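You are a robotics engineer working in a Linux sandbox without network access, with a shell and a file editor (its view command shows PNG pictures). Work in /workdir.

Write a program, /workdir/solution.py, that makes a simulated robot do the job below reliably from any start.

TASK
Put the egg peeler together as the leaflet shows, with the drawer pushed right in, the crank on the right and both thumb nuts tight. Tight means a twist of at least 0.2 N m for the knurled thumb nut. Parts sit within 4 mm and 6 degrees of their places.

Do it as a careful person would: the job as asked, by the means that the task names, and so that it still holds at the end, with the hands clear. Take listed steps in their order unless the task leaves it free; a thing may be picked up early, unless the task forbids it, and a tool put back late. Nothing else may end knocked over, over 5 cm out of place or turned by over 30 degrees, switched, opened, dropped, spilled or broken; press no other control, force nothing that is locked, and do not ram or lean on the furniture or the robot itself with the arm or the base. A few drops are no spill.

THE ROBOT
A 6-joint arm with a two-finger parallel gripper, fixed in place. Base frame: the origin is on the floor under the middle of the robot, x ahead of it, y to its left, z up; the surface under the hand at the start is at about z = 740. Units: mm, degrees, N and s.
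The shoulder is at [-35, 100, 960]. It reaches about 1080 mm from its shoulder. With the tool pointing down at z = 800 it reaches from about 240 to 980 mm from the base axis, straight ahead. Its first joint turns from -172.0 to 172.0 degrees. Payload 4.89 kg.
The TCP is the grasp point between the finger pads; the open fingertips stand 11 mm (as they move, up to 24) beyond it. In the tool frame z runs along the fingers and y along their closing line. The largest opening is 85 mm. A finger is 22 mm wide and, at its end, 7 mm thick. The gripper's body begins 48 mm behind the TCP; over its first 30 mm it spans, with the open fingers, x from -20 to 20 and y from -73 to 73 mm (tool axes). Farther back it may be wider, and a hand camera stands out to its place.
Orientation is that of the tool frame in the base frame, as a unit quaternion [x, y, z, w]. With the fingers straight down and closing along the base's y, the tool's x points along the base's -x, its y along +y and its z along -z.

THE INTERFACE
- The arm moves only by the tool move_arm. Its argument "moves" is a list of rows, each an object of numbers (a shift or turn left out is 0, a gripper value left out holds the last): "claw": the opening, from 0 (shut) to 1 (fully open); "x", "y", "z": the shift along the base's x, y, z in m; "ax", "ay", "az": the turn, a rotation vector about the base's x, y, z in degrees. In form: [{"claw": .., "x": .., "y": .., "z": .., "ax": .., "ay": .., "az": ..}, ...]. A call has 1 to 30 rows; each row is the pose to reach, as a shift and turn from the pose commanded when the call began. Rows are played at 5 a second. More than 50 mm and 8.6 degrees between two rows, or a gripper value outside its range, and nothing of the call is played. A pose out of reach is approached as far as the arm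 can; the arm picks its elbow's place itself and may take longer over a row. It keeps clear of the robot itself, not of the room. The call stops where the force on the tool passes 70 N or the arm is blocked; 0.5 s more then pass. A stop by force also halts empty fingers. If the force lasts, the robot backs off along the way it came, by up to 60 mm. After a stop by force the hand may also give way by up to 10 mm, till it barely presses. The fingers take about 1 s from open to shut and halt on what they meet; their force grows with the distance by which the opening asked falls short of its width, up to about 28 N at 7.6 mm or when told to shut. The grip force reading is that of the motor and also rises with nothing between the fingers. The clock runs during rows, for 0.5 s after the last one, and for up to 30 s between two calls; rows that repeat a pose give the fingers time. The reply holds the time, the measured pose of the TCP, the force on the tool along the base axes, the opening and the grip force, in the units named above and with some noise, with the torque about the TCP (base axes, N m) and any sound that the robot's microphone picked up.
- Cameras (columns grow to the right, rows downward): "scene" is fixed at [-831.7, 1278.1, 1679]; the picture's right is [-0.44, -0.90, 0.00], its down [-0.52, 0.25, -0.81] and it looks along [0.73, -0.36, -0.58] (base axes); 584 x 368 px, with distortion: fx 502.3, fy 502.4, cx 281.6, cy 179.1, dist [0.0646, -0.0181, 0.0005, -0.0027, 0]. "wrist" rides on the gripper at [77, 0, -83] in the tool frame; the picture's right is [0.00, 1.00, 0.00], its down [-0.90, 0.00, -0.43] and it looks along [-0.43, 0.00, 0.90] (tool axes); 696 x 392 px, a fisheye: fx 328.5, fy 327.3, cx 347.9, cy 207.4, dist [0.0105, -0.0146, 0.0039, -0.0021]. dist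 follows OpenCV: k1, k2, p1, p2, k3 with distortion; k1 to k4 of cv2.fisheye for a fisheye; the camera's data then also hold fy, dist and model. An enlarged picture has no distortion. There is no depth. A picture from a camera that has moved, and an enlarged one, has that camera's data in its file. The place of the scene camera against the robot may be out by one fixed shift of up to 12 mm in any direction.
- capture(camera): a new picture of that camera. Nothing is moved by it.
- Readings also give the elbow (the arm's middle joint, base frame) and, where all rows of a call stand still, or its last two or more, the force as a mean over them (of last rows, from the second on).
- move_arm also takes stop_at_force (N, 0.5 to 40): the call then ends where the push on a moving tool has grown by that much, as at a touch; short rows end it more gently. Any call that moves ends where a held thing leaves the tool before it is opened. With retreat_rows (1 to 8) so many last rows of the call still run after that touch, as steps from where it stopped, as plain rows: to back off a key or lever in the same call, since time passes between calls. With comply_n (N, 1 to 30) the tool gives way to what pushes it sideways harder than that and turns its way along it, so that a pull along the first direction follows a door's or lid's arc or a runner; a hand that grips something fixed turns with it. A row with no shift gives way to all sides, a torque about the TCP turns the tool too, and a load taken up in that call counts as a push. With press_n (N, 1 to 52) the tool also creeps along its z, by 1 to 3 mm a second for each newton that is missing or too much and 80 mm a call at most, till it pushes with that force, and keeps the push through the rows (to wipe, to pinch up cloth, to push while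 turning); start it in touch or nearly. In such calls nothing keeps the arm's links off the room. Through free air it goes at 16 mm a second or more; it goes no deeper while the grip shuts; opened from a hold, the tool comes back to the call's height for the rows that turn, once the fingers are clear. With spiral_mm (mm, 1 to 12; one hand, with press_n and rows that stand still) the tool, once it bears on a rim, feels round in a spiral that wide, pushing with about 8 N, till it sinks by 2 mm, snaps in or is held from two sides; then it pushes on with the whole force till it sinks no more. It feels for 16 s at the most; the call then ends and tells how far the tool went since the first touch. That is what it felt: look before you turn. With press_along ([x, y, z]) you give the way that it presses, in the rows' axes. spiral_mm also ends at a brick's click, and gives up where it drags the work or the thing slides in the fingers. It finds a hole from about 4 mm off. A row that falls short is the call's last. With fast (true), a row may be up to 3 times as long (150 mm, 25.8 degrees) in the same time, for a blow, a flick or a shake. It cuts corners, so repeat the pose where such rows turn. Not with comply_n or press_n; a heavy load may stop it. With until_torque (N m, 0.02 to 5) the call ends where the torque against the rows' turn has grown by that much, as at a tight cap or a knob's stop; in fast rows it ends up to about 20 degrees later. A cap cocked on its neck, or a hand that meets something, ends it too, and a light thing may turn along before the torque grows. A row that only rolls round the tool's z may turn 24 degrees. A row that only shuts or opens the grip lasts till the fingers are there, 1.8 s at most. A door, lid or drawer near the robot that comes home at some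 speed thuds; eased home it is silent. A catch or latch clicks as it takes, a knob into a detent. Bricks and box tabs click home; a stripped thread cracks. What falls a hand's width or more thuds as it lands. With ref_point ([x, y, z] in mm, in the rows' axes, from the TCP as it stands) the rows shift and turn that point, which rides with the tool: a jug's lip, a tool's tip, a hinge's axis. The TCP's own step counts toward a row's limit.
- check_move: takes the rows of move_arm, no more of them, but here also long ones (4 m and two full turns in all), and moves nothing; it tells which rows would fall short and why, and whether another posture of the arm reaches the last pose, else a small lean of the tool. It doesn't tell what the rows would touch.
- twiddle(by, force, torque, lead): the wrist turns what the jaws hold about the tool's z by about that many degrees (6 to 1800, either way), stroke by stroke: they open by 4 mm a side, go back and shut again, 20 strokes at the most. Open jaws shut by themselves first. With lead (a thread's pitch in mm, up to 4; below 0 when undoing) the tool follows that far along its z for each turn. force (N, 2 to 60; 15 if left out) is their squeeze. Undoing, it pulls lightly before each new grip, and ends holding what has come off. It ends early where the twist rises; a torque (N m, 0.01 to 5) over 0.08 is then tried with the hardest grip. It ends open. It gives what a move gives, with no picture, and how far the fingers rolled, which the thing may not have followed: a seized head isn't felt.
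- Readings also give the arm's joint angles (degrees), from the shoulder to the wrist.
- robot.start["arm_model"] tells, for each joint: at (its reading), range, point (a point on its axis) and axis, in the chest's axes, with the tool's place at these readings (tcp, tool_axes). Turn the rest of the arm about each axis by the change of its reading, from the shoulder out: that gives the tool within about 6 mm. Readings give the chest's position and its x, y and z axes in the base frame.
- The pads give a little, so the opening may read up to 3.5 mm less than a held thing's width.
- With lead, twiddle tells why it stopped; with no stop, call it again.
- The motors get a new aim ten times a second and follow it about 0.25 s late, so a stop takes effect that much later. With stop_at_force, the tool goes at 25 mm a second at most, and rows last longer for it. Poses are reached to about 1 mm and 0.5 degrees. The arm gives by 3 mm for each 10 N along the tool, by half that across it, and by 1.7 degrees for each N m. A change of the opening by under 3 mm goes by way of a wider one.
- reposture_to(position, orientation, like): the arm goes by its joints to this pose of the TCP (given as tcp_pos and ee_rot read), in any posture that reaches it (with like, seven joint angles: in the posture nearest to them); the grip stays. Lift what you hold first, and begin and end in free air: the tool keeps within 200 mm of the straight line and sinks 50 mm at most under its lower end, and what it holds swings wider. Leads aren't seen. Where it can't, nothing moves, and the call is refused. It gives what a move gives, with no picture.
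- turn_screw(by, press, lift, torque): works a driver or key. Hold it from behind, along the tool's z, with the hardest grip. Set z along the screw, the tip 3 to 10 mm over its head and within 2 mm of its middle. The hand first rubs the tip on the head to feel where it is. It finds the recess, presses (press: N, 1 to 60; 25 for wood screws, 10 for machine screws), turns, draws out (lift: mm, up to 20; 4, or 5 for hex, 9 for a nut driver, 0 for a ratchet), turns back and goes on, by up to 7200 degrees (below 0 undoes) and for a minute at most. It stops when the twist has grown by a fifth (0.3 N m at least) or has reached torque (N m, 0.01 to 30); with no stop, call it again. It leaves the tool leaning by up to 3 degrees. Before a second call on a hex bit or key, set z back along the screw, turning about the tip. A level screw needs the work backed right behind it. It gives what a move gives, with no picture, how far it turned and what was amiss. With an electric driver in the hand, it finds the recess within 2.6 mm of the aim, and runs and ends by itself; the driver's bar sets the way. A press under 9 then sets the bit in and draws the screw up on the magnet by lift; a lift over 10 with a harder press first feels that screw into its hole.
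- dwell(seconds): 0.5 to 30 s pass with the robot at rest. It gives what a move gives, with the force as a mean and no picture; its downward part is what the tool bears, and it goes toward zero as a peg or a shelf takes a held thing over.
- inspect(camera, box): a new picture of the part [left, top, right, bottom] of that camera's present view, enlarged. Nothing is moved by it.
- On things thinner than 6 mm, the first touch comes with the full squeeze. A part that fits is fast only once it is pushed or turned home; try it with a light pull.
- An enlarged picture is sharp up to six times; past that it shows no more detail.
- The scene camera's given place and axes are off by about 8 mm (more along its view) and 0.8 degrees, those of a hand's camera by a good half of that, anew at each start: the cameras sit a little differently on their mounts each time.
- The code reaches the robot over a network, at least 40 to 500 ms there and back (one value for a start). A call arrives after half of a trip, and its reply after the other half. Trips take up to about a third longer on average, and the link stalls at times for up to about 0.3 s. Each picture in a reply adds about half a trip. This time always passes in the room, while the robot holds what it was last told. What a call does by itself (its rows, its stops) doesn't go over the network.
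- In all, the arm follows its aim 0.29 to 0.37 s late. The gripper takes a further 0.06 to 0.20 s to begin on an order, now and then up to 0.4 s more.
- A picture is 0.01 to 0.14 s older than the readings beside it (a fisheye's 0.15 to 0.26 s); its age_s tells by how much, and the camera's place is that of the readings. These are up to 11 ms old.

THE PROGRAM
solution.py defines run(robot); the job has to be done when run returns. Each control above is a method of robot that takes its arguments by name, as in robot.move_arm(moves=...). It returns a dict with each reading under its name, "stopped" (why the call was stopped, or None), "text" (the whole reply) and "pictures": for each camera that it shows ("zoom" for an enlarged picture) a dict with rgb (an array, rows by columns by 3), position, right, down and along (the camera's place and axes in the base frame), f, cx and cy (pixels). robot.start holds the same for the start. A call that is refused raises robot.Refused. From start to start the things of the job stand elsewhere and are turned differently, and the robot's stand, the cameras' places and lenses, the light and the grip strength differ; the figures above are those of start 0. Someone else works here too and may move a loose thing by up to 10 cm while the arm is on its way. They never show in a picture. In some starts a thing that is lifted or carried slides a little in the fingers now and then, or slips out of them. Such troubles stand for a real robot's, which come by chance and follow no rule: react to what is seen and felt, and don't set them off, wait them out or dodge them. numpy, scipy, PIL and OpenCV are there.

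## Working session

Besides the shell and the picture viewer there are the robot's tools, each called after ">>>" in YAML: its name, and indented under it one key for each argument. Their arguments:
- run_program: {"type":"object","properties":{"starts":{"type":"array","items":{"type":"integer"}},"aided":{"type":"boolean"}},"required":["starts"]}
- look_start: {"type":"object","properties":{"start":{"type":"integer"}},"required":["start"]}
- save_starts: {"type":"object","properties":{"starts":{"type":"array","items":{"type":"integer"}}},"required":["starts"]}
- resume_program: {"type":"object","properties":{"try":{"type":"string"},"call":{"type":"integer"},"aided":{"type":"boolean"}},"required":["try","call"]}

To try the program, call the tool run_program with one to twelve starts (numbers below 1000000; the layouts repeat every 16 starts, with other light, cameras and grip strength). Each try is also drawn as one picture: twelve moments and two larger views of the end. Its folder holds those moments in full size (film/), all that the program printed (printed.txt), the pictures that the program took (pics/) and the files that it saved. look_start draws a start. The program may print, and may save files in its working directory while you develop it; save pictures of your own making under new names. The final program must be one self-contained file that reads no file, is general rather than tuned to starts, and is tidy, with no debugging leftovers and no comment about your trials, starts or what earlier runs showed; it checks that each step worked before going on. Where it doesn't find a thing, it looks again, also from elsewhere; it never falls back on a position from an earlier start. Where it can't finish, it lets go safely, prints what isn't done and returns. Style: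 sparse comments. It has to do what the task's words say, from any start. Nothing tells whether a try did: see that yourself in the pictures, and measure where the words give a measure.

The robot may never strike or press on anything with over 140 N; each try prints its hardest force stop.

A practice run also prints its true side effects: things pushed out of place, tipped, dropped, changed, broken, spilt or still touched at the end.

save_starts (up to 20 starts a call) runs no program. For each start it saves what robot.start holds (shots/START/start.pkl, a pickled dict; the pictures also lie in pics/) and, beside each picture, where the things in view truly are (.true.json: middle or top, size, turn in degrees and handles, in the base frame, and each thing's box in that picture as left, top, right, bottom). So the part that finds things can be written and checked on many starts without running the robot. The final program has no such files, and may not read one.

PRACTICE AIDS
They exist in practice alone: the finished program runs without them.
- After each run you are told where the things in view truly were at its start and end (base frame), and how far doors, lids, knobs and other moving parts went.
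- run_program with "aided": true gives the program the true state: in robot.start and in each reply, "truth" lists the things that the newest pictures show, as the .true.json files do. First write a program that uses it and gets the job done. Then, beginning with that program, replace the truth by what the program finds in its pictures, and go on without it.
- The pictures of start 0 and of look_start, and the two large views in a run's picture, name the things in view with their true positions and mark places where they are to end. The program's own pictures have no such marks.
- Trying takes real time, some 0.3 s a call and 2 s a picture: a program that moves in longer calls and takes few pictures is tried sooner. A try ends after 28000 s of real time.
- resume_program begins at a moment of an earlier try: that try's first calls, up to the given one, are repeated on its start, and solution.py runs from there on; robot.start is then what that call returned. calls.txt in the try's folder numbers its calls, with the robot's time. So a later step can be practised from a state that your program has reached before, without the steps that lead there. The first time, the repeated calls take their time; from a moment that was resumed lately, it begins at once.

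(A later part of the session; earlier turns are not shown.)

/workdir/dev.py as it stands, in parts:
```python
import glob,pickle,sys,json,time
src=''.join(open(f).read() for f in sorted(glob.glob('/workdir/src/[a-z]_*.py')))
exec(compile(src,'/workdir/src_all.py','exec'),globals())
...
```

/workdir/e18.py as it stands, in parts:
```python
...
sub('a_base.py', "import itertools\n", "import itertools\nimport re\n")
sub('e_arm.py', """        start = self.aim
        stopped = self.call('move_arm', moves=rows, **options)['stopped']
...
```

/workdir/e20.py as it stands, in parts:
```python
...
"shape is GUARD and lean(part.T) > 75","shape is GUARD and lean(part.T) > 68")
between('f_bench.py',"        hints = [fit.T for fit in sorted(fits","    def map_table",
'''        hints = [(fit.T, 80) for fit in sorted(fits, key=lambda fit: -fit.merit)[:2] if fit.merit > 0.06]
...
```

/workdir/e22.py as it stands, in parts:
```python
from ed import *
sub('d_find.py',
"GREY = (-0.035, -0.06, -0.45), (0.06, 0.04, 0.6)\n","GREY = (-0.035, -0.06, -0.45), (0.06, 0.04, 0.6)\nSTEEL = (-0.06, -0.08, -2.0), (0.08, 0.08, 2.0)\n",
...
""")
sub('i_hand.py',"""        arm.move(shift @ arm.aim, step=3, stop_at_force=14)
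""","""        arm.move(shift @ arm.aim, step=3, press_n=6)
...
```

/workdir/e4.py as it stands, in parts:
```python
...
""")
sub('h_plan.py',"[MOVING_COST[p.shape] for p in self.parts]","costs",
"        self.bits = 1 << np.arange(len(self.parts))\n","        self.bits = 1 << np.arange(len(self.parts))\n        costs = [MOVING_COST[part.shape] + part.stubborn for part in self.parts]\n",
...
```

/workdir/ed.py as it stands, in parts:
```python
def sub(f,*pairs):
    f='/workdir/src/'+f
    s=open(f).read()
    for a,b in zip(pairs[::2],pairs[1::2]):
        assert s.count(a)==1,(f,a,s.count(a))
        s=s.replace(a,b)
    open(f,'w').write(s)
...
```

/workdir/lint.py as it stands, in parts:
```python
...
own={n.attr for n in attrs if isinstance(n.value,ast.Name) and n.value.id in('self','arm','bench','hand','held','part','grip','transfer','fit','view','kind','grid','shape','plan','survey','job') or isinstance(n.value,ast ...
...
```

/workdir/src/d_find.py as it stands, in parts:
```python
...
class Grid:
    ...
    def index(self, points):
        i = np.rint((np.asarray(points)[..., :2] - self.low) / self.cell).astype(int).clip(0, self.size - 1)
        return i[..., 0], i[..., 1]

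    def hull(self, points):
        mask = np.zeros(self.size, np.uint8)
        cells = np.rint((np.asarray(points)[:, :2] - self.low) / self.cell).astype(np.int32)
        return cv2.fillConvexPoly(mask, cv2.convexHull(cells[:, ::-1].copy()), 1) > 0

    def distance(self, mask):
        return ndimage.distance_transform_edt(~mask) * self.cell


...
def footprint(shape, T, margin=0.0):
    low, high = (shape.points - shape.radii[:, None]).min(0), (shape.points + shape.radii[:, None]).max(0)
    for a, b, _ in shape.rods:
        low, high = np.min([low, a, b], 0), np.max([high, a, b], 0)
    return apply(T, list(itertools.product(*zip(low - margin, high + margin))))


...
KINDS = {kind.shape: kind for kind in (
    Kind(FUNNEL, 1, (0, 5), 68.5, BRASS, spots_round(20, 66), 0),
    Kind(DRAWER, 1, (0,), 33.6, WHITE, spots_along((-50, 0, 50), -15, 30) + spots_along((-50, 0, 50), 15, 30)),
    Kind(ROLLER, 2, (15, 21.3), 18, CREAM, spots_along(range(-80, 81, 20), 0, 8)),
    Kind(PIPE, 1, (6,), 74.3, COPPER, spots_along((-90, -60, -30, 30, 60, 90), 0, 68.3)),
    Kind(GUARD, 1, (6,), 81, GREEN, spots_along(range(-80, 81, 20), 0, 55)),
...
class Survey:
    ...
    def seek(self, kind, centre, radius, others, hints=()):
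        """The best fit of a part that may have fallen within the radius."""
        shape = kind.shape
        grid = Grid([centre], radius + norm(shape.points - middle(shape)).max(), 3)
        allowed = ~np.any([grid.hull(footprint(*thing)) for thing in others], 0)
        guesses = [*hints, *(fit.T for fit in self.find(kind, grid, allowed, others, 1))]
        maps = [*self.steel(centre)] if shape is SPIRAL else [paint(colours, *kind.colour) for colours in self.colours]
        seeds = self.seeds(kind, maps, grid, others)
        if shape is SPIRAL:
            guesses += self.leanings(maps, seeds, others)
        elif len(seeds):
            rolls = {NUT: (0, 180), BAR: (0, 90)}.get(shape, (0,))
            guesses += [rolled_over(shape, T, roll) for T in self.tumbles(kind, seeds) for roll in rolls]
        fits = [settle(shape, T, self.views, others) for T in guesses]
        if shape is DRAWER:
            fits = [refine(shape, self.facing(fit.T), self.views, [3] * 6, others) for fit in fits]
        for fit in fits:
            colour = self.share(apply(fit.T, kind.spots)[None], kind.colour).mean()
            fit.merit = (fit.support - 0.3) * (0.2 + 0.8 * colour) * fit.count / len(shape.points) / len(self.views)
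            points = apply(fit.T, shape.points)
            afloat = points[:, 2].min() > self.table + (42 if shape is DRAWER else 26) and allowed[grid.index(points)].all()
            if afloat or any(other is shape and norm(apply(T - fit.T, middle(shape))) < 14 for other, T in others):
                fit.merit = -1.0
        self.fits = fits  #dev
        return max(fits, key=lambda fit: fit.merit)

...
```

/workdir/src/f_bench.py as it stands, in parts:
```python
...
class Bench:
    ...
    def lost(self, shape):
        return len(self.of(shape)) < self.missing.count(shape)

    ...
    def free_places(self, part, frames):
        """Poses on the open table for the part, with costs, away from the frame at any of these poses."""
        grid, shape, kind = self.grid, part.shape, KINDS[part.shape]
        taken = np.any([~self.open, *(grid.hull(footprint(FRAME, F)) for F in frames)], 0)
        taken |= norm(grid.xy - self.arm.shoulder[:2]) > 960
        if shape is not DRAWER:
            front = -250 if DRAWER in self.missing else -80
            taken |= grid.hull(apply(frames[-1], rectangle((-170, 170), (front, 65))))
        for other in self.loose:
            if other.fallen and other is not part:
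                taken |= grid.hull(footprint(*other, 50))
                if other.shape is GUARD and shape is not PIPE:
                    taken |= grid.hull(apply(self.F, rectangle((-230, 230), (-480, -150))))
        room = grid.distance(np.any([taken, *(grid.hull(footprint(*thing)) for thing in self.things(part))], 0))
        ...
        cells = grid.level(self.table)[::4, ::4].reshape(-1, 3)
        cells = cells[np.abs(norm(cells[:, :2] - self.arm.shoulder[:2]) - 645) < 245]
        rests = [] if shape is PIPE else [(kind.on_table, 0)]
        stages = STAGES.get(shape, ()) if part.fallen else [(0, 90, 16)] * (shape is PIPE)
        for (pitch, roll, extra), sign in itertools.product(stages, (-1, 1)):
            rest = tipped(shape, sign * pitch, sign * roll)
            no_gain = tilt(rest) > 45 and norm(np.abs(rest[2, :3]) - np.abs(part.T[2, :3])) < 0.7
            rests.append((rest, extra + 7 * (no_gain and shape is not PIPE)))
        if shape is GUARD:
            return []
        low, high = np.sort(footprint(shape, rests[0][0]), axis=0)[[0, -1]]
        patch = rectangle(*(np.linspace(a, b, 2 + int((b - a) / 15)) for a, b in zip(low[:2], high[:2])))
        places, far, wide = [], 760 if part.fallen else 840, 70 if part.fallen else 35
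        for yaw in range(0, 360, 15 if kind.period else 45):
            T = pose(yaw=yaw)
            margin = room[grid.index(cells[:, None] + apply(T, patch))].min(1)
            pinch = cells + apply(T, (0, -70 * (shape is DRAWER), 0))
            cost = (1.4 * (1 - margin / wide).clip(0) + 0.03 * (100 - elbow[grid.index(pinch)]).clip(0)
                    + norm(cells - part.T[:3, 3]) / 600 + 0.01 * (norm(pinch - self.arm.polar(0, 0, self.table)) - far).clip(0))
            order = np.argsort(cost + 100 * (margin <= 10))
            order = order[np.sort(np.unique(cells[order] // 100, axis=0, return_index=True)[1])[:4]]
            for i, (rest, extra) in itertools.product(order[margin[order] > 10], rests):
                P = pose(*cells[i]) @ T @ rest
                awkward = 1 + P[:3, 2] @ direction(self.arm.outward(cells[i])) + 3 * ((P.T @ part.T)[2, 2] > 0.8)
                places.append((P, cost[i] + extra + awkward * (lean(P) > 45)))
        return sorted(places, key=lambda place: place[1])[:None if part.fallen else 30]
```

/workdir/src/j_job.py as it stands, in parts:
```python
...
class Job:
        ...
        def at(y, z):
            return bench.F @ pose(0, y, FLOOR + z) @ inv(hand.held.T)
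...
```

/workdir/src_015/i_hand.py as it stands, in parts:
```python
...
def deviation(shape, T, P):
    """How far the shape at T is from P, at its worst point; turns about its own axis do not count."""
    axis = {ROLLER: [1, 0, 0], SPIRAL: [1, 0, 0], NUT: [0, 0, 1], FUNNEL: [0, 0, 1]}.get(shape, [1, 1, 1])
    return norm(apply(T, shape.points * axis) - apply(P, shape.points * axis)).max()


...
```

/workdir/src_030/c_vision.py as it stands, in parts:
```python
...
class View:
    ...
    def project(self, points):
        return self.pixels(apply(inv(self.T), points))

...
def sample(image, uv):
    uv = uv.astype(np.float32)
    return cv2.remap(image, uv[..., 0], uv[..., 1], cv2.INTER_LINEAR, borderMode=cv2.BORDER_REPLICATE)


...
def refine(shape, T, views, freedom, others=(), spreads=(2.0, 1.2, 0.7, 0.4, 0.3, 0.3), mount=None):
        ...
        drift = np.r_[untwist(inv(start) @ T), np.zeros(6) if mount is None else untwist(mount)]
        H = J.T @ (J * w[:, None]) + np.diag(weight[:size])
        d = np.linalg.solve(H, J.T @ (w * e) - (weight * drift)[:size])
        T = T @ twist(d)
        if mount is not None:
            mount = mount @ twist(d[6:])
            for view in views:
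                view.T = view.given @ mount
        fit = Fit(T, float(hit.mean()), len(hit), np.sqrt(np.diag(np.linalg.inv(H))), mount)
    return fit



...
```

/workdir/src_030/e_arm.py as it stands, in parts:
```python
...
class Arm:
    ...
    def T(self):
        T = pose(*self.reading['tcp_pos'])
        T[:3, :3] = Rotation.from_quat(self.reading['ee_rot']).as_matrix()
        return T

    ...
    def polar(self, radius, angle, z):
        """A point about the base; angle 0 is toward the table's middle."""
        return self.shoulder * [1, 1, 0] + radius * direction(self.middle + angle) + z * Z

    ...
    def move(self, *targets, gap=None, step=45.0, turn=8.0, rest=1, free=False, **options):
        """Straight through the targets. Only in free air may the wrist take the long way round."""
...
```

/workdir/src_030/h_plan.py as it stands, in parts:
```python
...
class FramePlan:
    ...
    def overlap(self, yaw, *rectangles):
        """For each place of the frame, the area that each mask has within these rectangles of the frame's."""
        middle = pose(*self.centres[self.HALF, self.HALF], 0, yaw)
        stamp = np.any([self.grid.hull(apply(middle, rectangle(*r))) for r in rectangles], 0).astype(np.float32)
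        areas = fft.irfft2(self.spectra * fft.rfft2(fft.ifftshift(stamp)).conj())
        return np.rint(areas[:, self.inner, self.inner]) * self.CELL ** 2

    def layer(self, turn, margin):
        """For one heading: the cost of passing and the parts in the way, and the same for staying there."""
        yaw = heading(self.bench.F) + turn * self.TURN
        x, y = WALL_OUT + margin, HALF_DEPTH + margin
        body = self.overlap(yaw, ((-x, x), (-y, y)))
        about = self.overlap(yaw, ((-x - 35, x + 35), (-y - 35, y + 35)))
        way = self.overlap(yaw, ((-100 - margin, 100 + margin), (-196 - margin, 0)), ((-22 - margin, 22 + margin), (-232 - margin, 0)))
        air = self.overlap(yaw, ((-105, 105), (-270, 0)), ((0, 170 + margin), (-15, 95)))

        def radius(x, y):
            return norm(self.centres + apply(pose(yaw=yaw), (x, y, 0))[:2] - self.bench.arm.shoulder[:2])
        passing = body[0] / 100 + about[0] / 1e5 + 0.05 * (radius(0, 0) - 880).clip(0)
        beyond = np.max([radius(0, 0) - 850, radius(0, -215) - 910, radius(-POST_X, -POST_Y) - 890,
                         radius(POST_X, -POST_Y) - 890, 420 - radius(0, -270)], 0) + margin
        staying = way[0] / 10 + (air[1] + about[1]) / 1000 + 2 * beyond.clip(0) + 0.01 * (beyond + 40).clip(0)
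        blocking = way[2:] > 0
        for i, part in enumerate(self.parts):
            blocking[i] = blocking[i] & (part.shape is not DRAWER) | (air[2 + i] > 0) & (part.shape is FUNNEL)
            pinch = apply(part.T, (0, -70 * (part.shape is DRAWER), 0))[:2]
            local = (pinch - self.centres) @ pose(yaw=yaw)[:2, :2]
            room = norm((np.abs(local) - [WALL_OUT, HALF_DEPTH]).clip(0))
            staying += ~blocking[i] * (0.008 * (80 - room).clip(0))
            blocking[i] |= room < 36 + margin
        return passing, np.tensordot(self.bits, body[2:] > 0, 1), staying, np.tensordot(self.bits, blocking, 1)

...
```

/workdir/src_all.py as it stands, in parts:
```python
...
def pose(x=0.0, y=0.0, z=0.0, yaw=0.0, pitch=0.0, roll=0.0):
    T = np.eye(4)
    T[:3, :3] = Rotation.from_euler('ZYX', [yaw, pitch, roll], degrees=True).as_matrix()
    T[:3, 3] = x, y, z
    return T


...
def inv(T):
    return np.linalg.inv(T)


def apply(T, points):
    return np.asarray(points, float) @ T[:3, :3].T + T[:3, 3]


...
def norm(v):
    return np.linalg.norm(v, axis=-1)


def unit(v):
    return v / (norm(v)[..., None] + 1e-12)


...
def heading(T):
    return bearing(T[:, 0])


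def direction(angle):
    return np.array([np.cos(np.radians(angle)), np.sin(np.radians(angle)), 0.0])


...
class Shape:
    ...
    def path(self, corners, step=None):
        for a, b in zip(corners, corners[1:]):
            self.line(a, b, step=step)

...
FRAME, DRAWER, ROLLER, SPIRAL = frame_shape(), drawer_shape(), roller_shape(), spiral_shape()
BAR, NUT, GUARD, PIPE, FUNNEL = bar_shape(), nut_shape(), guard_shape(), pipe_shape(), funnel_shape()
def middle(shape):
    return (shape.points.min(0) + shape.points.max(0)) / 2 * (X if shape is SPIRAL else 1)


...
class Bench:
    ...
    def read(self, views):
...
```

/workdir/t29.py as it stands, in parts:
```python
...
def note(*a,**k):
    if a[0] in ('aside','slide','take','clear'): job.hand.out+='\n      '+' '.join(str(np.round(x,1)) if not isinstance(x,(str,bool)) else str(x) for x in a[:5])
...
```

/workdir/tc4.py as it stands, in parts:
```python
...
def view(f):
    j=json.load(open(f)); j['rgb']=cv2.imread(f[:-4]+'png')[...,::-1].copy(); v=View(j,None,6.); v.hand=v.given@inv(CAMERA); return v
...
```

>>> run_program:
  starts: [33,54,36,45]
  aided: true

```text
start 33: the program ran to its end; ended at 646 s after 230 calls; force stops 0; side effects: none; picture: runs/033_start33/film.png
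truly, at the start (base frame, mm): egg peeler frame middle [427.0, 731.0, 817.0], turned 104.0 degrees; shell drawer middle [288.0, 546.0, 757.0], turned -33.0 degrees; rubber roller middle [124.0, 780.0, 761.0], turned 44.0 degrees; rubber roller middle [168.0, 734.0, 761.0], turned 44.0 degrees; feed spiral with crank middle [19.0, 872.0, 752.0], turned 45.0 degrees; bearing bar middle [364.0, 417.0, 748.0], turned -46.0 degrees; bearing bar middle [443.0, 423.0, 748.0], turned -47.0 degrees; copper spray pipe middle [521.0, 370.0, 790.0], turned 62.0 degrees; water funnel middle [659.0, 685.0, 773.0], turned 140.0 degrees; splash guard middle [602.0, 326.0, 783.0], turned 62.0 degrees; knurled thumb nut middle [431.0, 486.0, 747.0], turned -26.0 degrees; knurled thumb nut middle [512.0, 508.0, 747.0], turned -164.0 degrees
truly, at the end (base frame, mm): egg peeler frame middle [394.0, 749.0, 817.0], turned 21.0 degrees; shell drawer middle [398.0, 739.0, 765.0], turned 21.0 degrees; rubber roller middle [388.0, 764.0, 825.0], turned 21.0 degrees; rubber roller middle [400.0, 734.0, 825.0], turned 21.0 degrees; feed spiral with crank middle [403.0, 796.0, 832.0], turned 21.0 degrees; bearing bar middle [364.0, 417.0, 748.0], turned -46.0 degrees; bearing bar middle [443.0, 423.0, 748.0], turned -47.0 degrees; copper spray pipe middle [521.0, 370.0, 790.0], turned 62.0 degrees; water funnel middle [659.0, 685.0, 773.0], turned 140.0 degrees; splash guard middle [602.0, 326.0, 783.0], turned 62.0 degrees; knurled thumb nut middle [431.0, 486.0, 747.0], turned -26.0 degrees; knurled thumb nut middle [512.0, 508.0, 747.0], turned -164.0 degrees; funnel block middle [552.0, 551.0, 750.0], turned -45.0 degrees; roller rest middle [145.0, 758.0, 749.0], turned -46.0 degrees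; leaflet middle [371.0, 1131.0, 873.0], turned -46.0 degrees
dropped ['feed spiral'] failed []

start 54: the program ran to its end; ended at 457 s after 179 calls; force stops 0; side effects: none; picture: runs/033_start54/film.png
truly, at the start (base frame, mm): egg peeler frame middle [332.0, 728.0, 817.0], turned -89.0 degrees; shell drawer middle [48.0, 613.0, 757.0], turned 138.0 degrees; rubber roller middle [-54.0, 811.0, 761.0], turned 42.0 degrees; rubber roller middle [-11.0, 763.0, 761.0], turned 42.0 degrees; feed spiral with crank middle [-115.0, 912.0, 752.0], turned 33.0 degrees; bearing bar middle [237.0, 523.0, 748.0], turned -59.0 degrees; bearing bar middle [265.0, 419.0, 748.0], turned -36.0 degrees; copper spray pipe middle [449.0, 410.0, 790.0], turned 49.0 degrees; water funnel middle [440.0, 517.0, 778.0], turned -24.0 degrees; splash guard middle [518.0, 350.0, 783.0], turned 49.0 degrees; knurled thumb nut middle [320.0, 498.0, 747.0], turned -38.0 degrees; knurled thumb nut middle [386.0, 434.0, 747.0], turned -64.0 degrees; drying stand middle [483.0, 380.0, 752.0], turned -41.0 degrees; funnel block middle [440.0, 517.0, 750.0], turned -24.0 degrees
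truly, at the end (base frame, mm): egg peeler frame middle [332.0, 728.0, 817.0], turned -89.0 degrees; shell drawer middle [321.0, 728.0, 765.0], turned -89.0 degrees; rubber roller middle [348.0, 729.0, 825.0], turned 91.0 degrees; rubber roller middle [316.0, 731.0, 825.0], turned 91.0 degrees; feed spiral with crank middle [371.0, 707.0, 833.0], turned -89.0 degrees; bearing bar middle [237.0, 523.0, 748.0], turned -59.0 degrees; bearing bar middle [265.0, 419.0, 748.0], turned -36.0 degrees; copper spray pipe middle [449.0, 410.0, 790.0], turned 49.0 degrees; water funnel middle [440.0, 517.0, 778.0], turned -24.0 degrees; splash guard middle [518.0, 350.0, 783.0], turned 49.0 degrees; knurled thumb nut middle [320.0, 498.0, 747.0], turned -38.0 degrees; knurled thumb nut middle [386.0, 434.0, 747.0], turned -64.0 degrees; funnel block middle [440.0, 517.0, 750.0], turned -24.0 degrees
dropped ['feed spiral'] failed []

start 36: the program ran to its end; ended at 897 s after 296 calls; force stops 0; side effects: none; picture: runs/033_start36/film.png
truly, at the start (base frame, mm): egg peeler frame middle [748.0, 383.0, 817.0], turned 48.0 degrees; shell drawer middle [527.0, 450.0, 757.0], turned -90.0 degrees; rubber roller middle [575.0, 742.0, 761.0], turned -9.0 degrees; rubber roller middle [565.0, 678.0, 761.0], turned -9.0 degrees; feed spiral with crank middle [579.0, 857.0, 752.0], turned 0.0 degrees; bearing bar middle [426.0, 409.0, 748.0], turned -4.0 degrees; bearing bar middle [499.0, 169.0, 748.0], turned -76.0 degrees; copper spray pipe middle [704.0, 85.0, 790.0], turned 7.0 degrees; water funnel middle [777.0, 191.0, 778.0], turned -103.0 degrees; splash guard middle [715.0, -6.0, 783.0], turned 7.0 degrees; knurled thumb nut middle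 [605.0, 214.0, 747.0], turned -18.0 degrees; knurled thumb nut middle [657.0, 174.0, 747.0], turned 84.0 degrees; drying stand middle [710.0, 40.0, 752.0], turned -83.0 degrees; funnel block middle [777.0, 191.0, 750.0], turned -103.0 degrees
truly, at the end (base frame, mm): egg peeler frame middle [745.0, 418.0, 817.0], turned -50.0 degrees; shell drawer middle [736.0, 411.0, 765.0], turned -50.0 degrees; rubber roller middle [758.0, 429.0, 825.0], turned -50.0 degrees; rubber roller middle [733.0, 407.0, 825.0], turned -50.0 degrees; feed spiral with crank middle [787.0, 422.0, 833.0], turned -50.0 degrees; bearing bar middle [428.0, 409.0, 748.0], turned -3.0 degrees; bearing bar middle [499.0, 169.0, 748.0], turned -76.0 degrees; copper spray pipe middle [704.0, 85.0, 790.0], turned 7.0 degrees; water funnel middle [777.0, 191.0, 778.0], turned -103.0 degrees; splash guard middle [715.0, -6.0, 783.0], turned 7.0 degrees; knurled thumb nut middle [605.0, 214.0, 747.0], turned -18.0 degrees; knurled thumb nut middle [657.0, 174.0, 747.0], turned 84.0 degrees; funnel block middle [777.0, 191.0, 750.0], turned -103.0 degrees
dropped ['drawer', 'feed spiral'] failed []

start 45: the program ran to its end; ended at 632 s after 218 calls; force stops 0; side effects: none; picture: runs/033_start45/film.png
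truly, at the start (base frame, mm): egg peeler frame middle [273.0, 675.0, 817.0], turned -36.0 degrees; shell drawer middle [161.0, 514.0, 757.0], turned -45.0 degrees; rubber roller middle [78.0, 877.0, 761.0], turned 44.0 degrees; rubber roller middle [123.0, 831.0, 761.0], turned 44.0 degrees; feed spiral with crank middle [-4.0, 930.0, 752.0], turned 40.0 degrees; bearing bar middle [276.0, 383.0, 748.0], turned -95.0 degrees; bearing bar middle [366.0, 309.0, 748.0], turned -26.0 degrees; copper spray pipe middle [495.0, 321.0, 790.0], turned 48.0 degrees; water funnel middle [370.0, 494.0, 773.0], turned 97.0 degrees; splash guard middle [563.0, 259.0, 783.0], turned 48.0 degrees; knurled thumb nut middle [482.0, 623.0, 747.0], turned 165.0 degrees; knurled thumb nut middle [528.0, 596.0, 747.0], turned 128.0 degrees; drying stand middle [528.0, 291.0, 752.0], turned -42.0 degrees; funnel block middle [481.0, 481.0, 750.0], turned -45.0 degrees
truly, at the end (base frame, mm): egg peeler frame middle [273.0, 675.0, 817.0], turned -36.0 degrees; shell drawer middle [266.0, 666.0, 765.0], turned -36.0 degrees; rubber roller middle [283.0, 688.0, 825.0], turned 144.0 degrees; rubber roller middle [263.0, 661.0, 825.0], turned 144.0 degrees; feed spiral with crank middle [318.0, 697.0, 833.0], turned -36.0 degrees; bearing bar middle [276.0, 383.0, 748.0], turned -95.0 degrees; bearing bar middle [366.0, 309.0, 748.0], turned -26.0 degrees; copper spray pipe middle [495.0, 321.0, 790.0], turned 48.0 degrees; water funnel middle [370.0, 494.0, 773.0], turned 97.0 degrees; splash guard middle [563.0, 259.0, 783.0], turned 48.0 degrees; knurled thumb nut middle [482.0, 623.0, 747.0], turned 165.0 degrees; knurled thumb nut middle [528.0, 596.0, 747.0], turned 128.0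 degrees; funnel block middle [481.0, 481.0, 750.0], turned -45.0 degrees; roller rest middle [101.0, 854.0, 749.0], turned -46.0 degrees
dropped ['drawer', 'feed spiral'] failed []
```

```bash
cd /workdir && for s in 33 54 36 45; do echo == $s; grep -E "DROPPED|TROUBLE|seek|aside|clear|take|confirm|FAILED|CRASH" runs/033_start$s/log.txt | cut -c1-170 | grep -v roller; done
```

```text
== 33
  55  157.2 take shell drawer 0.19 0 [-33.3   -0.02   0.02] [21.28  0.   -0.  ]
  60  169.8 TROUBLE the fingers met something above the shell drawer 
  87  218.7 take shell drawer 0.20 0 [-33.54  -0.01   0.03] [21.28  0.   -0.  ]
 113  306.0 confirm shell drawer <0.67 n360> [-0.23 -0.43  0.52 -0.26  0.04  0.12] 0.68 #4
 155  392.5 take feed spiral 0.66 0 [45.55  0.11 -3.98] [21.28  0.   -2.  ]
 163  414.7 DROPPED feed spiral 3 [ 29.8 841.7 954.8]
 163  414.7 TROUBLE it slipped out of the fingers 
 190  463.4 seek wide feed spiral <0.61 n1770> 0.33 [-30.17 919.62 755.5 ] 8.31
 199  518.3 seek close feed spiral <0.48 n1951> 0.26 [-31.09 920.44 754.87] [ 0.08 -0.12 -0.99] #17
 208  565.8 seek close feed spiral <0.55 n1944> 0.36 [-31.14 920.36 754.3 ] [ 0.08 -0.12 -0.99] #21
 208  565.8 take feed spiral 1.10 0 [30.3   0.52  7.47] [21.27  0.   -4.  ]
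 229  640.9 confirm feed spiral <0.48 n777> [ -0.06  -0.06  -0.68 -11.24  -0.16   0.68] 0.68 #28
== 54
  31   53.9 take shell drawer 0.22 0 [-42.09  -0.06  -0.07] [91.08  0.    0.01]
  57  147.9 confirm shell drawer <0.58 n381> [-0.6  -0.11  0.02 -0.1   0.31  0.11] 0.45 #3
 107  244.9 take feed spiral 1.34 0 [-146.53    0.07  -12.02] [91.08  0.   -3.99]
 116  273.5 DROPPED feed spiral 14 [171.2 722.  959.1]
 116  273.5 TROUBLE it slipped out of the fingers 
 143  320.4 seek wide feed spiral <0.41 n1474> 0.10 [148.41 705.3  780.24] 83.13
 143  320.4 seek wide feed spiral <0.39 n1662> 0.09 [151.71 704.88 780.29] 87.84
 143  320.4 seek wide feed spiral <0.47 n1466> 0.15 [150.77 707.04 776.23] 86.84
 151  370.4 seek close feed spiral <0.49 n1871> 0.26 [150.87 707.95 777.79] [ 0.4   0.91 -0.07] #16
 151  370.4 take feed spiral 2.45 0 [156.91 -10.38 -54.01] [91.07  0.    2.01]
 178  452.6 confirm feed spiral <0.37 n866> [ 0.3  -0.02 -0.79 30.37 -0.13 -1.28] 1.05 #23
== 36
  55  165.1 take shell drawer 1.74 0 [89.86  0.02 -0.04] [130.47  -0.     0.  ]
  63  184.8 DROPPED shell drawer 4 [507.6 394.7 940.8]
  63  184.8 TROUBLE it slipped out of the fingers 
  90  236.6 seek wide shell drawer <0.65 n1503> 0.27 [524.01 442.   765.76] 0.40
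  98  287.5 seek close shell drawer <0.87 n1295> 0.49 [524.04 442.9  764.66] [-0.  0.  1.] #1
  98  287.5 aside shell drawer 11.14
  98  287.5 take shell drawer 10.33 -10 [ 99.43 -10.     0.  ] [130.48 -10.     0.  ]
 102  326.9 TROUBLE the fingers met something above the shell drawer 
 129  379.6 aside shell drawer 7.37
 129  379.6 take shell drawer 6.61 0 [-80.71  -0.06   0.01] [-49.53   0.    -0.  ]
 134  423.3 TROUBLE the fingers met something above the shell drawer 
 161  476.7 aside shell drawer 7.04
 161  476.7 take shell drawer 6.24 -20 [ 99.81 -19.96  -0.05] [130.44 -20.     0.  ]
 187  570.2 confirm shell drawer <0.68 n370> [-0.43 -0.7   0.11 -0.21 -0.15  0.05] 0.79 #10
 229  666.4 aside feed spiral 10.90
 229  666.4 take feed spiral 6.62 24 [-8.87 22.47 21.74] [-50.45  23.98   2.19]
 238  715.7 DROPPED feed spiral 7 [575.6 648.  956.9]
 238  715.7 TROUBLE it slipped out of the fingers 
 265  768.4 seek wide feed spiral <0.45 n1348> 0.12 [590.07 696.13 755.52] 7.63
 265  768.4 seek wide feed spiral <0.43 n1349> 0.10 [590.16 696.51 755.33] 9.48
 265  768.4 seek wide feed spiral <0.45 n1348> 0.11 [590.07 696.13 755.52] 7.63
 265  768.4 seek wide feed spiral <0.44 n1365> 0.11 [590.08 696.48 753.76] 5.15
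 265  768.4 seek wide feed spiral <0.43 n1551> 0.12 [590.5  695.69 756.29] 7.15
 265  768.4 seek wide feed spiral <0.32 n1361> 0.02 [604.13 719.41 766.63] 76.98
 265  768.4 seek wide feed spiral <0.35 n1093> 0.03 [594.2  670.36 792.6 ] 64.15
 265  768.4 seek wide feed spiral <0.34 n664> 0.02 [587.89 627.21 836.06] 82.85
 274  825.6 seek close feed spiral <0.49 n1955> 0.28 [591.18 693.67 761.44] [0.11 0.01 0.99] #23
 274  825.6 take feed spiral 0.69 0 [67.34 -2.98 -6.44] [-49.53   0.    -2.  ]
 295  892.4 confirm feed spiral <0.47 n739> [ 0.09 -0.23 -0.48 -6.9  -0.15  0.85] 0.57 #30
== 45
  31   60.9 take shell drawer 0.23 0 [135.73   0.01  -0.  ] [143.9    0.01   0.02]
  39  111.2 DROPPED shell drawer 9 [156.4 512.4 892.8]
  39  111.2 TROUBLE it slipped out of the fingers 
  66  163.6 seek wide shell drawer <0.55 n965> 0.14 [149.52 504.4  764.92] 0.79
  66  163.6 seek wide shell drawer <0.57 n1301> 0.20 [149.6  504.49 765.05] 1.28
  75  216.4 seek close shell drawer <0.66 n1274> 0.33 [148.81 504.78 763.87] [ 0. -0.  1.] #1
  75  216.4 take shell drawer 0.26 0 [159.54  -0.     0.  ] [143.9    0.01   0.02]
 100  306.4 confirm shell drawer <0.57 n342> [-0.6   0.23  0.12 -0.17  0.22  0.19] 0.58 #8
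 145  411.2 take feed spiral 1.36 0 [40.13  0.11 12.02] [-36.1   -0.01   3.98]
 153  438.9 DROPPED feed spiral 14 [248.5 711.3 958. ]
 153  438.9 TROUBLE it slipped out of the fingers 
 180  490.6 seek wide feed spiral <0.54 n1769> 0.26 [370.73 803.6  754.63] 6.95
 189  541.8 seek close feed spiral <0.49 n1864> 0.26 [370.9  802.75 757.72] [ 0.03 -0.07 -1.  ] #21
 189  541.8 take feed spiral 0.58 0 [-6.43  2.39 -3.67] [-36.13  -0.01  -0.02]
 217  627.1 confirm feed spiral <0.42 n775> [-0.36  0.66 -0.47 22.83 -0.04 -0.26] 0.82 #28
```

```bash
cd /workdir && for d in runs/032_start*; do echo == $d; grep -E "DROPPED splash|FAILED|slide|pressed|dragged" $d/log.txt | cut -c1-150; done
```

```text
== runs/032_start33
 291  803.8 FAILED feed spiral
 587 1646.7 FAILED left bar
 649 1960.6 DROPPED splash guard 13 [380.3 693.4 999.5]
 837 2643.2 slide 20.30 10.39 1 [ -6.51 -21.01   0.  ]
 884 2819.4 slide 21.37 10.68 1 [ -6.53 -21.01   0.  ]
 940 3037.4 slide 21.53 10.81 1 [ -6.51 -21.01   0.  ]
 942 3066.4 FAILED splash guard
== runs/032_start35
 358 1200.5 DROPPED splash guard 14 [330.6 673.8 997.8]
 394 1294.4 slide 25.24 25.46 14 [ 17.47 -13.38   0.  ]
== runs/032_start36
 341 1389.4 FAILED drawer
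 553 2199.5 DROPPED splash guard 7 [702.1 208.1 998.9]
 606 2372.4 slide 30.78 28.62 1 [-14.97  16.12   0.  ]
 609 2394.3 pressed [-0.6  0.1  1.5] [ 0.2   0.19 -1.59 -0.26 -0.01 -0.1 ]
 610 2397.0 dragged [0.1 0.3 0.7] [-23.18  -0.5   -1.49  -0.11   0.05  -0.1 ]
 620 2421.8 slide 30.57 26.61 1 [-14.93  16.16   0.  ]
 623 2461.8 pressed [-0.6 -0.3  1.3] [-0.25 -0.59 -1.61  0.05  0.1   0.01]
 624 2464.6 dragged [-0.4  0.6 -0.1] [-21.88   0.12  -1.21   0.1   -0.05   0.01]
== runs/032_start40
 304  941.8 DROPPED splash guard 6 [602.9 161.7 998. ]
== runs/032_start42
 946 3371.0 DROPPED splash guard 10 [466.9 595.6 995.7]
 991 3521.2 slide 56.49 74.75 1 [-19.96  -9.26   0.  ]
== runs/032_start46
 250  813.2 DROPPED splash guard 3 [536.5 318.7 999.4]
 313 1006.5 slide 11.30 inf 0 True
 364 1191.0 slide 18.86 inf 0 True
== runs/032_start47
 273 1050.5 DROPPED splash guard 11 [362.3 622.1 999.2]
 309 1148.6 slide 121.87 9.65 12 [ 16.19 -14.89   0.  ]
 312 1190.1 pressed [-0.2  0.2  0.4] [ 0.28 -0.55  2.54  0.04  0.11  0.1 ]
 313 1192.8 dragged [-0.4 -0.2  1.2] [21.86 -0.43  2.54  0.19  0.17  0.1 ]
 323 1216.4 slide 27.61 11.49 10 [ -4.61 -21.51   0.  ]
 326 1257.1 pressed [0.7 0.2 0.6] [-0.17 -0.39  0.03  0.25  0.02  0.2 ]
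 327 1259.8 dragged [-0.5  0.5  2.8] [10.88 17.8   0.03  0.25  0.02  0.2 ]
 337 1283.2 slide 11.16 11.38 13 [-14.75 -16.32   0.  ]
== runs/032_start54
 199  527.6 FAILED feed spiral
 308 1050.2 DROPPED splash guard 6 [424.9 494.4 998.8]
 370 1246.0 slide 168.96 57.36 2 [37.53 59.09  0.  ]
 373 1261.4 pressed [ 0.   0.2 -0.1] [ 0.1  -1.22 -3.17  0.03  0.11  0.1 ]
 374 1267.2 dragged [-0.8  0.1  0.1] [ 0.13 68.78 -3.27  0.03  0.11  0.1 ]
 383 1284.9 slide 171.73 79.91 1 [11.93 18.48  0.  ]
 386 1315.2 pressed [ 0.2 -0.1  0. ] [ 0.67  0.47 -3.19 -0.14 -0.08 -0.21]
 387 1317.7 dragged [ 0.8 -0.3  2.2] [ -0.03 -21.45  -3.09  -0.03  -0.11  -0.21]
 442 1495.3 slide 152.25 66.69 1 [12.   18.44  0.  ]
 445 1532.7 pressed [0.3 0.  1. ] [ 0.44 -0.03 -2.77 -0.07 -0.22 -0.06]
 446 1535.3 dragged [ 0.7  0.2 -0.7] [  0.72 -22.52  -2.17  -0.18  -0.19  -0.06]
 456 1558.1 slide 140.91 138.28 1 [12.19 18.31  0.  ]
 459 1592.2 pressed [-0.8  0.   1.2] [ 0.   -0.51 -2.02  0.08 -0.14  0.05]
 460 1594.7 dragged [-0.1  0.6 -0.6] [  0.21 -22.03  -1.92   0.19  -0.18   0.05]
 470 1617.2 slide 143.49 137.50 1 [12.18 18.32  0.  ]
 473 1651.1 pressed [ 0.8 -0.8  0.8] [ 0.33 -0.22 -1.93 -0.14 -0.08 -0.28]
 474 1653.7 dragged [-1.4 -0.3  2.9] [  0.13 -21.82  -1.73  -0.14  -0.08  -0.28]
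 529 1831.8 slide 144.56 92.51 1 [12.23 18.29  0.  ]
 533 1872.2 pressed [ 0.2 -0.8  1. ] [ 0.15  0.23 -1.92  0.    0.   -0.05]
 534 1874.8 dragged [-0.9 -0.5  2.5] [ 0.18 21.86 -1.72  0.08 -0.14 -0.05]
 543 1892.2 slide 148.67 70.75 1 [12.22 18.3   0.  ]
 547 1936.2 pressed [-0.1 -0.3  0.2] [-0.3   0.47 -2.32  0.22 -0.07 -0.01]
 548 1938.7 dragged [ 1.   0.9 -0.2] [-0.23 21.47 -2.42  0.22 -0.07 -0.01]
 557 1956.3 slide 148.57 64.54 1 [12.23 18.29  0.  ]
 561 2000.4 pressed [ 0.3 -0.8  0.9] [-0.24  0.43 -1.85  0.22 -0.07  0.05]
 562 2003.0 dragged [0.3 0.6 0.8] [-0.24 22.56 -1.95  0.22 -0.07  0.05]
 616 2177.2 slide 81.22 inf 0 True
 616 2177.2 FAILED splash guard
```

```bash
cd /workdir && sed -n '/take shell drawer/,/confirm/p' runs/033_start33/log.txt | cut -c1-260 | head -30; grep -c "met something above" runs/0{2[6-9],3*}_start*/log.txt | grep -v ":0"; grep -E "descend|spot shell" runs/033_start36/log.txt | cut -c1-260 | head
```

```text
  55  157.2 take shell drawer 0.19 0 [-33.3   -0.02   0.02] [21.28  0.   -0.  ]
  58  165.6 spot shell drawer <0.88 n294> [-0.14  0.04 -0.   -0.   -0.    0.08] #0
  60  169.8 descend stopped in row 10: the force on the tool changed by as much as was asked; the commanded pose now lies on the row's line, as far along as the tool got [  0.39   0.12 -24.85  -0.24  -0.06  -0.12] [-0.2 -0.2  1. ]
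  60  169.8 TROUBLE the fingers met something above the shell drawer 
  87  218.7 follow <0.86 n2615> [ 0.03  0.08  0.   -0.    0.    0.  ]
  87  218.7 loose [('water funnel', [657.7, 682.0, 739.0, -0.0]), ('shell drawer', [247.1, 596.9, 739.0, -33.5]), ('rubber roller', [124.0, 780.1, 760.3, 43.5]), ('rubber roller', [168.8, 733.5, 760.3, 44.1]), ('spray pipe', [522.0, 369.4, 745.0, 61.8]), ('spl
  87  218.7 STEP drawer
  87  218.7 plan 0.22 [] []
  87  218.7 take shell drawer 0.20 0 [-33.54  -0.01   0.03] [21.28  0.   -0.  ]
  90  251.6 spot shell drawer <0.88 n296> [-0.58 -0.26 -0.   -0.   -0.   -0.01] #1
  92  256.6 descend None [-0.21  0.9   0.63 -0.11 -0.09  0.06] [-0.2  0.7 -0.3]
  93  258.4 grip 24.70 24.50 21.00 [ 0.01 -0.06  0.05]
  94  261.0 lifted 24.70 [-0.09 -0.33 -1.36] [-0.11  0.04  0.  ]
  96  264.8 held shell drawer <0.70 n131> [ 0.32 -0.01  0.04 -0.14 -0.01 -0.02] #2
  96  264.8 frame <0.67 n41> [-0.34 -0.05 -0.   -0.   -0.    0.04] #3
  99  274.7 drawer in -64 False [ -0.46 -63.62  11.8   -0.01  -0.12   0.06] [ 0.4 -0.6 -0.9]
 107  298.1 drawer pushed [-0.25 -0.24  0.24 -0.29  0.05 -0.2 ] [ 1.1 -0.4  0. ]
 113  306.0 confirm shell drawer <0.67 n360> [-0.23 -0.43  0.52 -0.26  0.04  0.12] 0.68 #4
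runs/031_start40/log.txt:1
runs/032_start33/log.txt:1
runs/032_start35/log.txt:1
runs/033_start33/log.txt:1
runs/033_start36/log.txt:2
  57  169.3 spot shell drawer <0.87 n292> [-0.6  -0.34 -0.   -0.    0.    0.11] #0
  59  175.0 descend None [-0.27  0.5  -0.12  0.04 -0.06  0.14] [ 0.9 -0.1 -0.1]
 100  321.6 spot shell drawer <0.87 n292> [ 0.15  0.18 -0.   -0.    0.   -0.03] #5
 102  326.9 descend stopped in row 14: the force on the tool changed by as much as was asked; the commanded pose now lies on the row's line, as far along as the tool got [ 0.57 -1.17 -7.37  0.01 -0.24  0.04] [-0.8  0.3 -0.3]
 132  417.9 spot shell drawer <0.86 n269> [-1.19 -0.25 -0.   -0.   -0.    0.23] #6
 134  423.3 descend stopped in row 14: the force on the tool changed by as much as was asked; the commanded pose now lies on the row's line, as far along as the tool got [ 0.46  0.44 -5.29  0.08  0.03  0.11] [0.  0.3 0. ]
 163  510.6 spot shell drawer <0.87 n281> [-0.51 -0.17 -0.   -0.    0.   -0.44] #7
 165  516.4 descend stopped in row 15: the force on the tool changed by as much as was asked; the commanded pose now lies on the row's line, as far along as the tool got [-0.29 -1.25 -0.94  0.08  0.15  0.16] [ 0.5  1.4 -0.1]
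 191  580.4 descend None [-0.11  0.43  0.69  0.33 -0.11  0.08] [-1.2 -0.2  0.6]
 213  632.1 descend None [-1.34  0.29  0.1  -0.11  0.06  0.08] [ 0.  -0.3 -0.3]
```

```bash
cd /workdir && cp -r src src_033 && cat lint.py ed.py && cat > mkf.sh <<'EOF'
cd /workdir; cat src/[a-z]_*.py | grep -v '#dev$' | cat -s > /tmp/final_raw.py
python - <<'PY'
import re
s = open('/workdir/src/a_base.py').read()
import glob
s = ''.join(open(f).read() for f in sorted(glob.glob('/workdir/src/[a-z]_*.py')))
s = ''.join(l for l in s.splitlines(True) if not l.rstrip().endswith('#dev'))
s = re.sub(r'\n{4,}', '\n\n\n', s)
s = re.sub(r'\n+(# -{20,}.*)\n+', r'\n\n\n\1\n\n', s).rstrip() + '\n'
open('/workdir/final.py', 'w').write(s)
PY
python -m py_compile final.py
EOF
sed -i 's/^cd \/workdir; cat src.*$/cd \/workdir/' mkf.sh; sh mkf.sh; wc final.py; python lint.py final.py; awk 'length>120{print FILENAME":"FNR": "length}' final.py | wc -l; python -m pyflakes final.py 2>&1 | head
```

```text
import ast,builtins,sys,symtable
src=open(sys.argv[1] if len(sys.argv)>1 else 'solution.py').read()
top=symtable.symtable(src,'s','exec')
G={s.get_name() for s in top.get_symbols() if s.is_assigned() or s.is_imported() or s.is_namespace()}
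used=set()
def walk(t):
    for s in t.get_symbols():
        n=s.get_name()
        if s.is_global() and s.is_referenced():
            used.add(n)
            if n not in G and not hasattr(builtins,n): print('undefined',n,'in',t.get_name(),t.get_lineno())
        if t.get_type()=='function' and s.is_local() and s.is_assigned() and not s.is_referenced() and n!='_' and not any(n in [x.get_name() for x in c.get_symbols()] for c in t.get_children()):
            print('unused local',n,'in',t.get_name())
    for c in t.get_children(): walk(c)
for s in top.get_symbols():
    if s.is_referenced(): used.add(s.get_name())
walk(top)
print('unused globals',sorted(G-used))
tree=ast.parse(src)
attrs=[n for n in ast.walk(tree) if isinstance(n,ast.Attribute)]
loaded={n.attr for n in attrs if isinstance(n.ctx,ast.Load)}
stored={n.attr for n in attrs if isinstance(n.ctx,ast.Store)}
meths={f.name for c in ast.walk(tree) if isinstance(c,ast.ClassDef) for f in c.body if isinstance(f,ast.FunctionDef)}
print('unused attrs',sorted((stored|meths)-loaded))
own={n.attr for n in attrs if isinstance(n.value,ast.Name) and n.value.id in('self','arm','bench','hand','held','part','grip','transfer','fit','view','kind','grid','shape','plan','survey','job') or isinstance(n.value,ast.Attribute) and n.value.attr in ('arm','bench','hand','held','part','grip')}
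print('unknown attrs',sorted(own-stored-meths))
print('long lines',[i+1 for i,l in enumerate(src.split('\n')) if len(l)>120 and not l.endswith('#dev')])
def sub(f,*pairs):
    f='/workdir/src/'+f
    s=open(f).read()
    for a,b in zip(pairs[::2],pairs[1::2]):
        assert s.count(a)==1,(f,a,s.count(a))
        s=s.replace(a,b)
    open(f,'w').write(s)
def between(f,a,b,new):
    f='/workdir/src/'+f
    s=open(f).read()
    assert s.count(a)==1,(f,a,s.count(a))
    i=s.index(a); j=len(s) if b is None else s.index(b,i+1)
    open(f,'w').write(s[:i]+new+s[j:])
  2294  14336 115807 final.py
unused local half in guesses
unused local rolls in seek
unused local height in screened
undefined self in top 1217
unused local covered in __init__
unused local middle in overlap
unused local touched in search
unused local k in genexpr
unused local top in drag
unused local stopped in drawer
unused globals ['run']
unused attrs ['__iter__', 'sigma']
unknown attrs ['CELL', 'HALF', 'TURN', 'TURNS']
long lines [739, 798, 803, 807, 864, 1008, 1315, 1380, 1396, 1413, 1432, 1652, 1715, 1894, 1941, 2108, 2155]
17
python3.13: No module named pyflakes
```

```bash
cd /workdir && awk 'length>120{print FNR": "$0}' final.py; sed -n 1217p final.py; grep -n "sigma" src/*.py; grep -n "stopped" src/j_job.py
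```

```text
739:             views = [view for view, clear in zip(self.views, self.clear) if sample(clear, view.project(T[None, None, :3, 3]))]
798:         points, flanks = shape.points[some] - middle(shape), (shape.radii[some] * random.choice([-1, 1], len(some)))[:, None]
803:             world, tangents = points @ R.transpose(0, 2, 1) + centres[:, None], shape.tangents[some] @ R.transpose(0, 2, 1)
807:                 (u, v), (a, b) = (normals @ view.T[:3, :2]).T, sample(field, view.project(world + flanks * unit(normals))).T
864:             afloat = points[:, 2].min() > self.table + (42 if shape is DRAWER else 26) and allowed[grid.index(points)].all()
1008:         corners = [centre + 100 * T[:3, 2], centre - 20 * T[:3, 2], bend, end, end + 150 * unit(self.shoulder + 500 * Z - end)]
1315:         self.astray += [part for part in before if part.fallen or self.lost(part.shape) and not any(map(part.matches, self.loose))]
1380:         unknown = np.any([unknown[grid.index(base[:2] + k * (grid.xy - base[:2]))] for k in np.arange(1, 0.8, -0.01)], 0)
1396:         points = np.vstack([own[:0], *(apply(other.T, other.shape.points) for other in self.loose if other is not part)])
1413:         elbow = grid.distance(np.any([self.unknown, *(grid.hull(footprint(FRAME, F)) for F in (self.F, frames[-1]))], 0))
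1432:                     + norm(cells - part.T[:3, 3]) / 600 + 0.01 * (norm(pinch - self.arm.polar(0, 0, self.table)) - far).clip(0))
1652:         way = self.overlap(yaw, ((-100 - margin, 100 + margin), (-196 - margin, 0)), ((-22 - margin, 22 + margin), (-232 - margin, 0)))
1715:                 path.append((sense, pose(*self.centres[tuple(cell)], self.bench.table, heading(self.bench.F) + turn * self.TURN)))
1894:                 circle = [pose(*radius * direction(a)[:2], level) @ seated for a in np.linspace(0, 360, int(5.5 * radius) + 1)]
1941:         if fit.support < (0.3 if shape in (SPIRAL, DRAWER) else 0.45 if seen else 0.6) or deviation(shape, fit.T, P) > 4:
2108:             stopped = arm.move(at(-134, height), step=5, stop_at_force=5) or arm.move(at(y, height), step=4, stop_at_force=5)
2155:         """Both bars go against the same side of their posts, which keeps their holes as far apart as the pipe's legs."""
    def top(self):
src/c_vision.py:121:    def __init__(self, T, support=0.0, count=0, sigma=np.full(6, np.inf), mount=None):
src/c_vision.py:122:        self.T, self.support, self.count, self.sigma, self.mount = T, support, count, sigma, mount
171:            stopped = arm.move(at(-134, height), step=5, stop_at_force=5) or arm.move(at(y, height), step=4, stop_at_force=5)
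172:            note('drawer in', y, bool(stopped), untwist(inv(bench.F) @ arm.T @ hand.held.T), arm.force)  #dev
250:            if reply['stopped']:
256:        if 'torque asked for' not in (reply['stopped'] or ''):
257:            raise Trouble(f'the thumb nut is not tight: {reply["stopped"]}')
```

```bash
cd /workdir && python - <<'EOF'
from ed import *
sub('c_vision.py',
"""    def __init__(self, T, support=0.0, count=0, sigma=np.full(6, np.inf), mount=None):
        self.T, self.support, self.count, self.sigma, self.mount = T, support, count, sigma, mount
""", """    \"\"\"A pose, with the share of its count of edge points that lie on edges in the pictures.\"\"\"

    def __init__(self, T, support=0.0, count=0, mount=None):
        self.T, self.support, self.count, self.mount, self.merit = T, support, count, mount, 0.0
""",
"len(hit), np.sqrt(np.diag(np.linalg.inv(H))), mount)", "len(hit), mount)")
sub('d_find.py',
"""            views = [view for view, clear in zip(self.views, self.clear) if sample(clear, view.project(T[None, None, :3, 3]))]
""", """            origin = T[None, None, :3, 3]
            views = [view for view, clear in zip(self.views, self.clear) if sample(clear, view.project(origin))]
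""",
"""        points, flanks = shape.points[some] - middle(shape), (shape.radii[some] * random.choice([-1, 1], len(some)))[:, None]
""", """        points = shape.points[some] - middle(shape)
        flanks = (shape.radii[some] * random.choice([-1, 1], len(some)))[:, None]
""",
"""            world, tangents = points @ R.transpose(0, 2, 1) + centres[:, None], shape.tangents[some] @ R.transpose(0, 2, 1)
""", """            world = points @ R.transpose(0, 2, 1) + centres[:, None]
            tangents = shape.tangents[some] @ R.transpose(0, 2, 1)
""",
"""                (u, v), (a, b) = (normals @ view.T[:3, :2]).T, sample(field, view.project(world + flanks * unit(normals))).T
""", """                u, v = (normals @ view.T[:3, :2]).T
                a, b = sample(field, view.project(world + flanks * unit(normals))).T
""",
"""            points = apply(fit.T, shape.points)
            afloat = points[:, 2].min() > self.table + (42 if shape is DRAWER else 26) and allowed[grid.index(points)].all()
""", """            points, level = apply(fit.T, shape.points), self.table + (42 if shape is DRAWER else 26)
            afloat = points[:, 2].min() > level and allowed[grid.index(points)].all()
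""")
sub('e_arm.py',
"""        corners = [centre + 100 * T[:3, 2], centre - 20 * T[:3, 2], bend, end, end + 150 * unit(self.shoulder + 500 * Z - end)]
""", """        forearm = end + 150 * unit(self.shoulder + 500 * Z - end)
        corners = [centre + 100 * T[:3, 2], centre - 20 * T[:3, 2], bend, end, forearm]
""")
sub('f_bench.py',
"""        self.astray += [part for part in before if part.fallen or self.lost(part.shape) and not any(map(part.matches, self.loose))]
""", """        self.astray += [part for part in before
                        if part.fallen or self.lost(part.shape) and not any(map(part.matches, self.loose))]
""",
"""        unknown = np.any([unknown[grid.index(base[:2] + k * (grid.xy - base[:2]))] for k in np.arange(1, 0.8, -0.01)], 0)
""", """        outward = grid.xy - base[:2]
        unknown = np.any([unknown[grid.index(base[:2] + k * outward)] for k in np.arange(1, 0.8, -0.01)], 0)
""",
"""        points = np.vstack([own[:0], *(apply(other.T, other.shape.points) for other in self.loose if other is not part)])
""", """        others = [apply(other.T, other.shape.points) for other in self.loose if other is not part]
        points = np.vstack([own[:0], *others])
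""",
"""        elbow = grid.distance(np.any([self.unknown, *(grid.hull(footprint(FRAME, F)) for F in (self.F, frames[-1]))], 0))
""", """        tall = self.unknown | grid.hull(footprint(FRAME, self.F)) | grid.hull(footprint(FRAME, frames[-1]))
        elbow = grid.distance(tall)
""",
"""            cost = (1.4 * (1 - margin / wide).clip(0) + 0.03 * (100 - elbow[grid.index(pinch)]).clip(0)
                    + norm(cells - part.T[:3, 3]) / 600 + 0.01 * (norm(pinch - self.arm.polar(0, 0, self.table)) - far).clip(0))
""", """            radius = norm(pinch - self.arm.polar(0, 0, self.table))
            cost = (1.4 * (1 - margin / wide).clip(0) + 0.03 * (100 - elbow[grid.index(pinch)]).clip(0)
                    + norm(cells - part.T[:3, 3]) / 600 + 0.01 * (radius - far).clip(0))
""",
"""        if shape is GUARD:
            return []
        low, high""", """        low, high""",
"""        grid, shape, kind = self.grid, part.shape, KINDS[part.shape]
        taken =""", """        grid, shape, kind = self.grid, part.shape, KINDS[part.shape]
        if shape is GUARD:
            return []
        taken =""")
sub('h_plan.py',
"""        way = self.overlap(yaw, ((-100 - margin, 100 + margin), (-196 - margin, 0)), ((-22 - margin, 22 + margin), (-232 - margin, 0)))
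""", """        way = self.overlap(yaw, ((-100 - margin, 100 + margin), (-196 - margin, 0)),
                           ((-22 - margin, 22 + margin), (-232 - margin, 0)))
""",
"""                path.append((sense, pose(*self.centres[tuple(cell)], self.bench.table, heading(self.bench.F) + turn * self.TURN)))
""", """                yaw = heading(self.bench.F) + turn * self.TURN
                path.append((sense, pose(*self.centres[tuple(cell)], self.bench.table, yaw)))
""")
sub('i_hand.py',
"""                circle = [pose(*radius * direction(a)[:2], level) @ seated for a in np.linspace(0, 360, int(5.5 * radius) + 1)]
""", """                angles = np.linspace(0, 360, int(5.5 * radius) + 1)
                circle = [pose(*radius * direction(angle)[:2], level) @ seated for angle in angles]
""",
"""        if fit.support < (0.3 if shape in (SPIRAL, DRAWER) else 0.45 if seen else 0.6) or deviation(shape, fit.T, P) > 4:
""", """        least = 0.3 if shape in (SPIRAL, DRAWER) else 0.45 if seen else 0.6
        if fit.support < least or deviation(shape, fit.T, P) > 4:
""")
sub('j_job.py',
"""            stopped = arm.move(at(-134, height), step=5, stop_at_force=5) or arm.move(at(y, height), step=4, stop_at_force=5)
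            note('drawer in', y, bool(stopped), untwist""", """            if not arm.move(at(-134, height), step=5, stop_at_force=5):
                arm.move(at(y, height), step=4, stop_at_force=5)
            note('drawer in', y, untwist""",
"""        \"\"\"Both bars go against the same side of their posts, which keeps their holes as far apart as the pipe's legs.\"\"\"
""", """        \"\"\"Both bars go against the same side of their posts, so that their holes match the pipe's legs.\"\"\"
""")
EOF
grep -n "Fit(" src/*.py; sh mkf.sh; python lint.py final.py | tail -4; sh mks.sh "{'shell drawer':0,'splash guard':1}" 5
```

```text
src/c_vision.py:150:    size, start, fit = 6 if mount is None else 12, T, Fit(T)
src/c_vision.py:163:            return Fit(T)
src/c_vision.py:173:        fit = Fit(T, float(hit.mean()), len(hit), mount)
src/d_find.py:379:        return Fit(first.T)
src/d_find.py:382:    fit = Fit(pose(*d[:3], heading(first.T)), mount=twist(d[3:]))
unused globals ['run']
unused attrs ['__iter__']
unknown attrs ['CELL', 'HALF', 'TURN', 'TURNS']
long lines []
```

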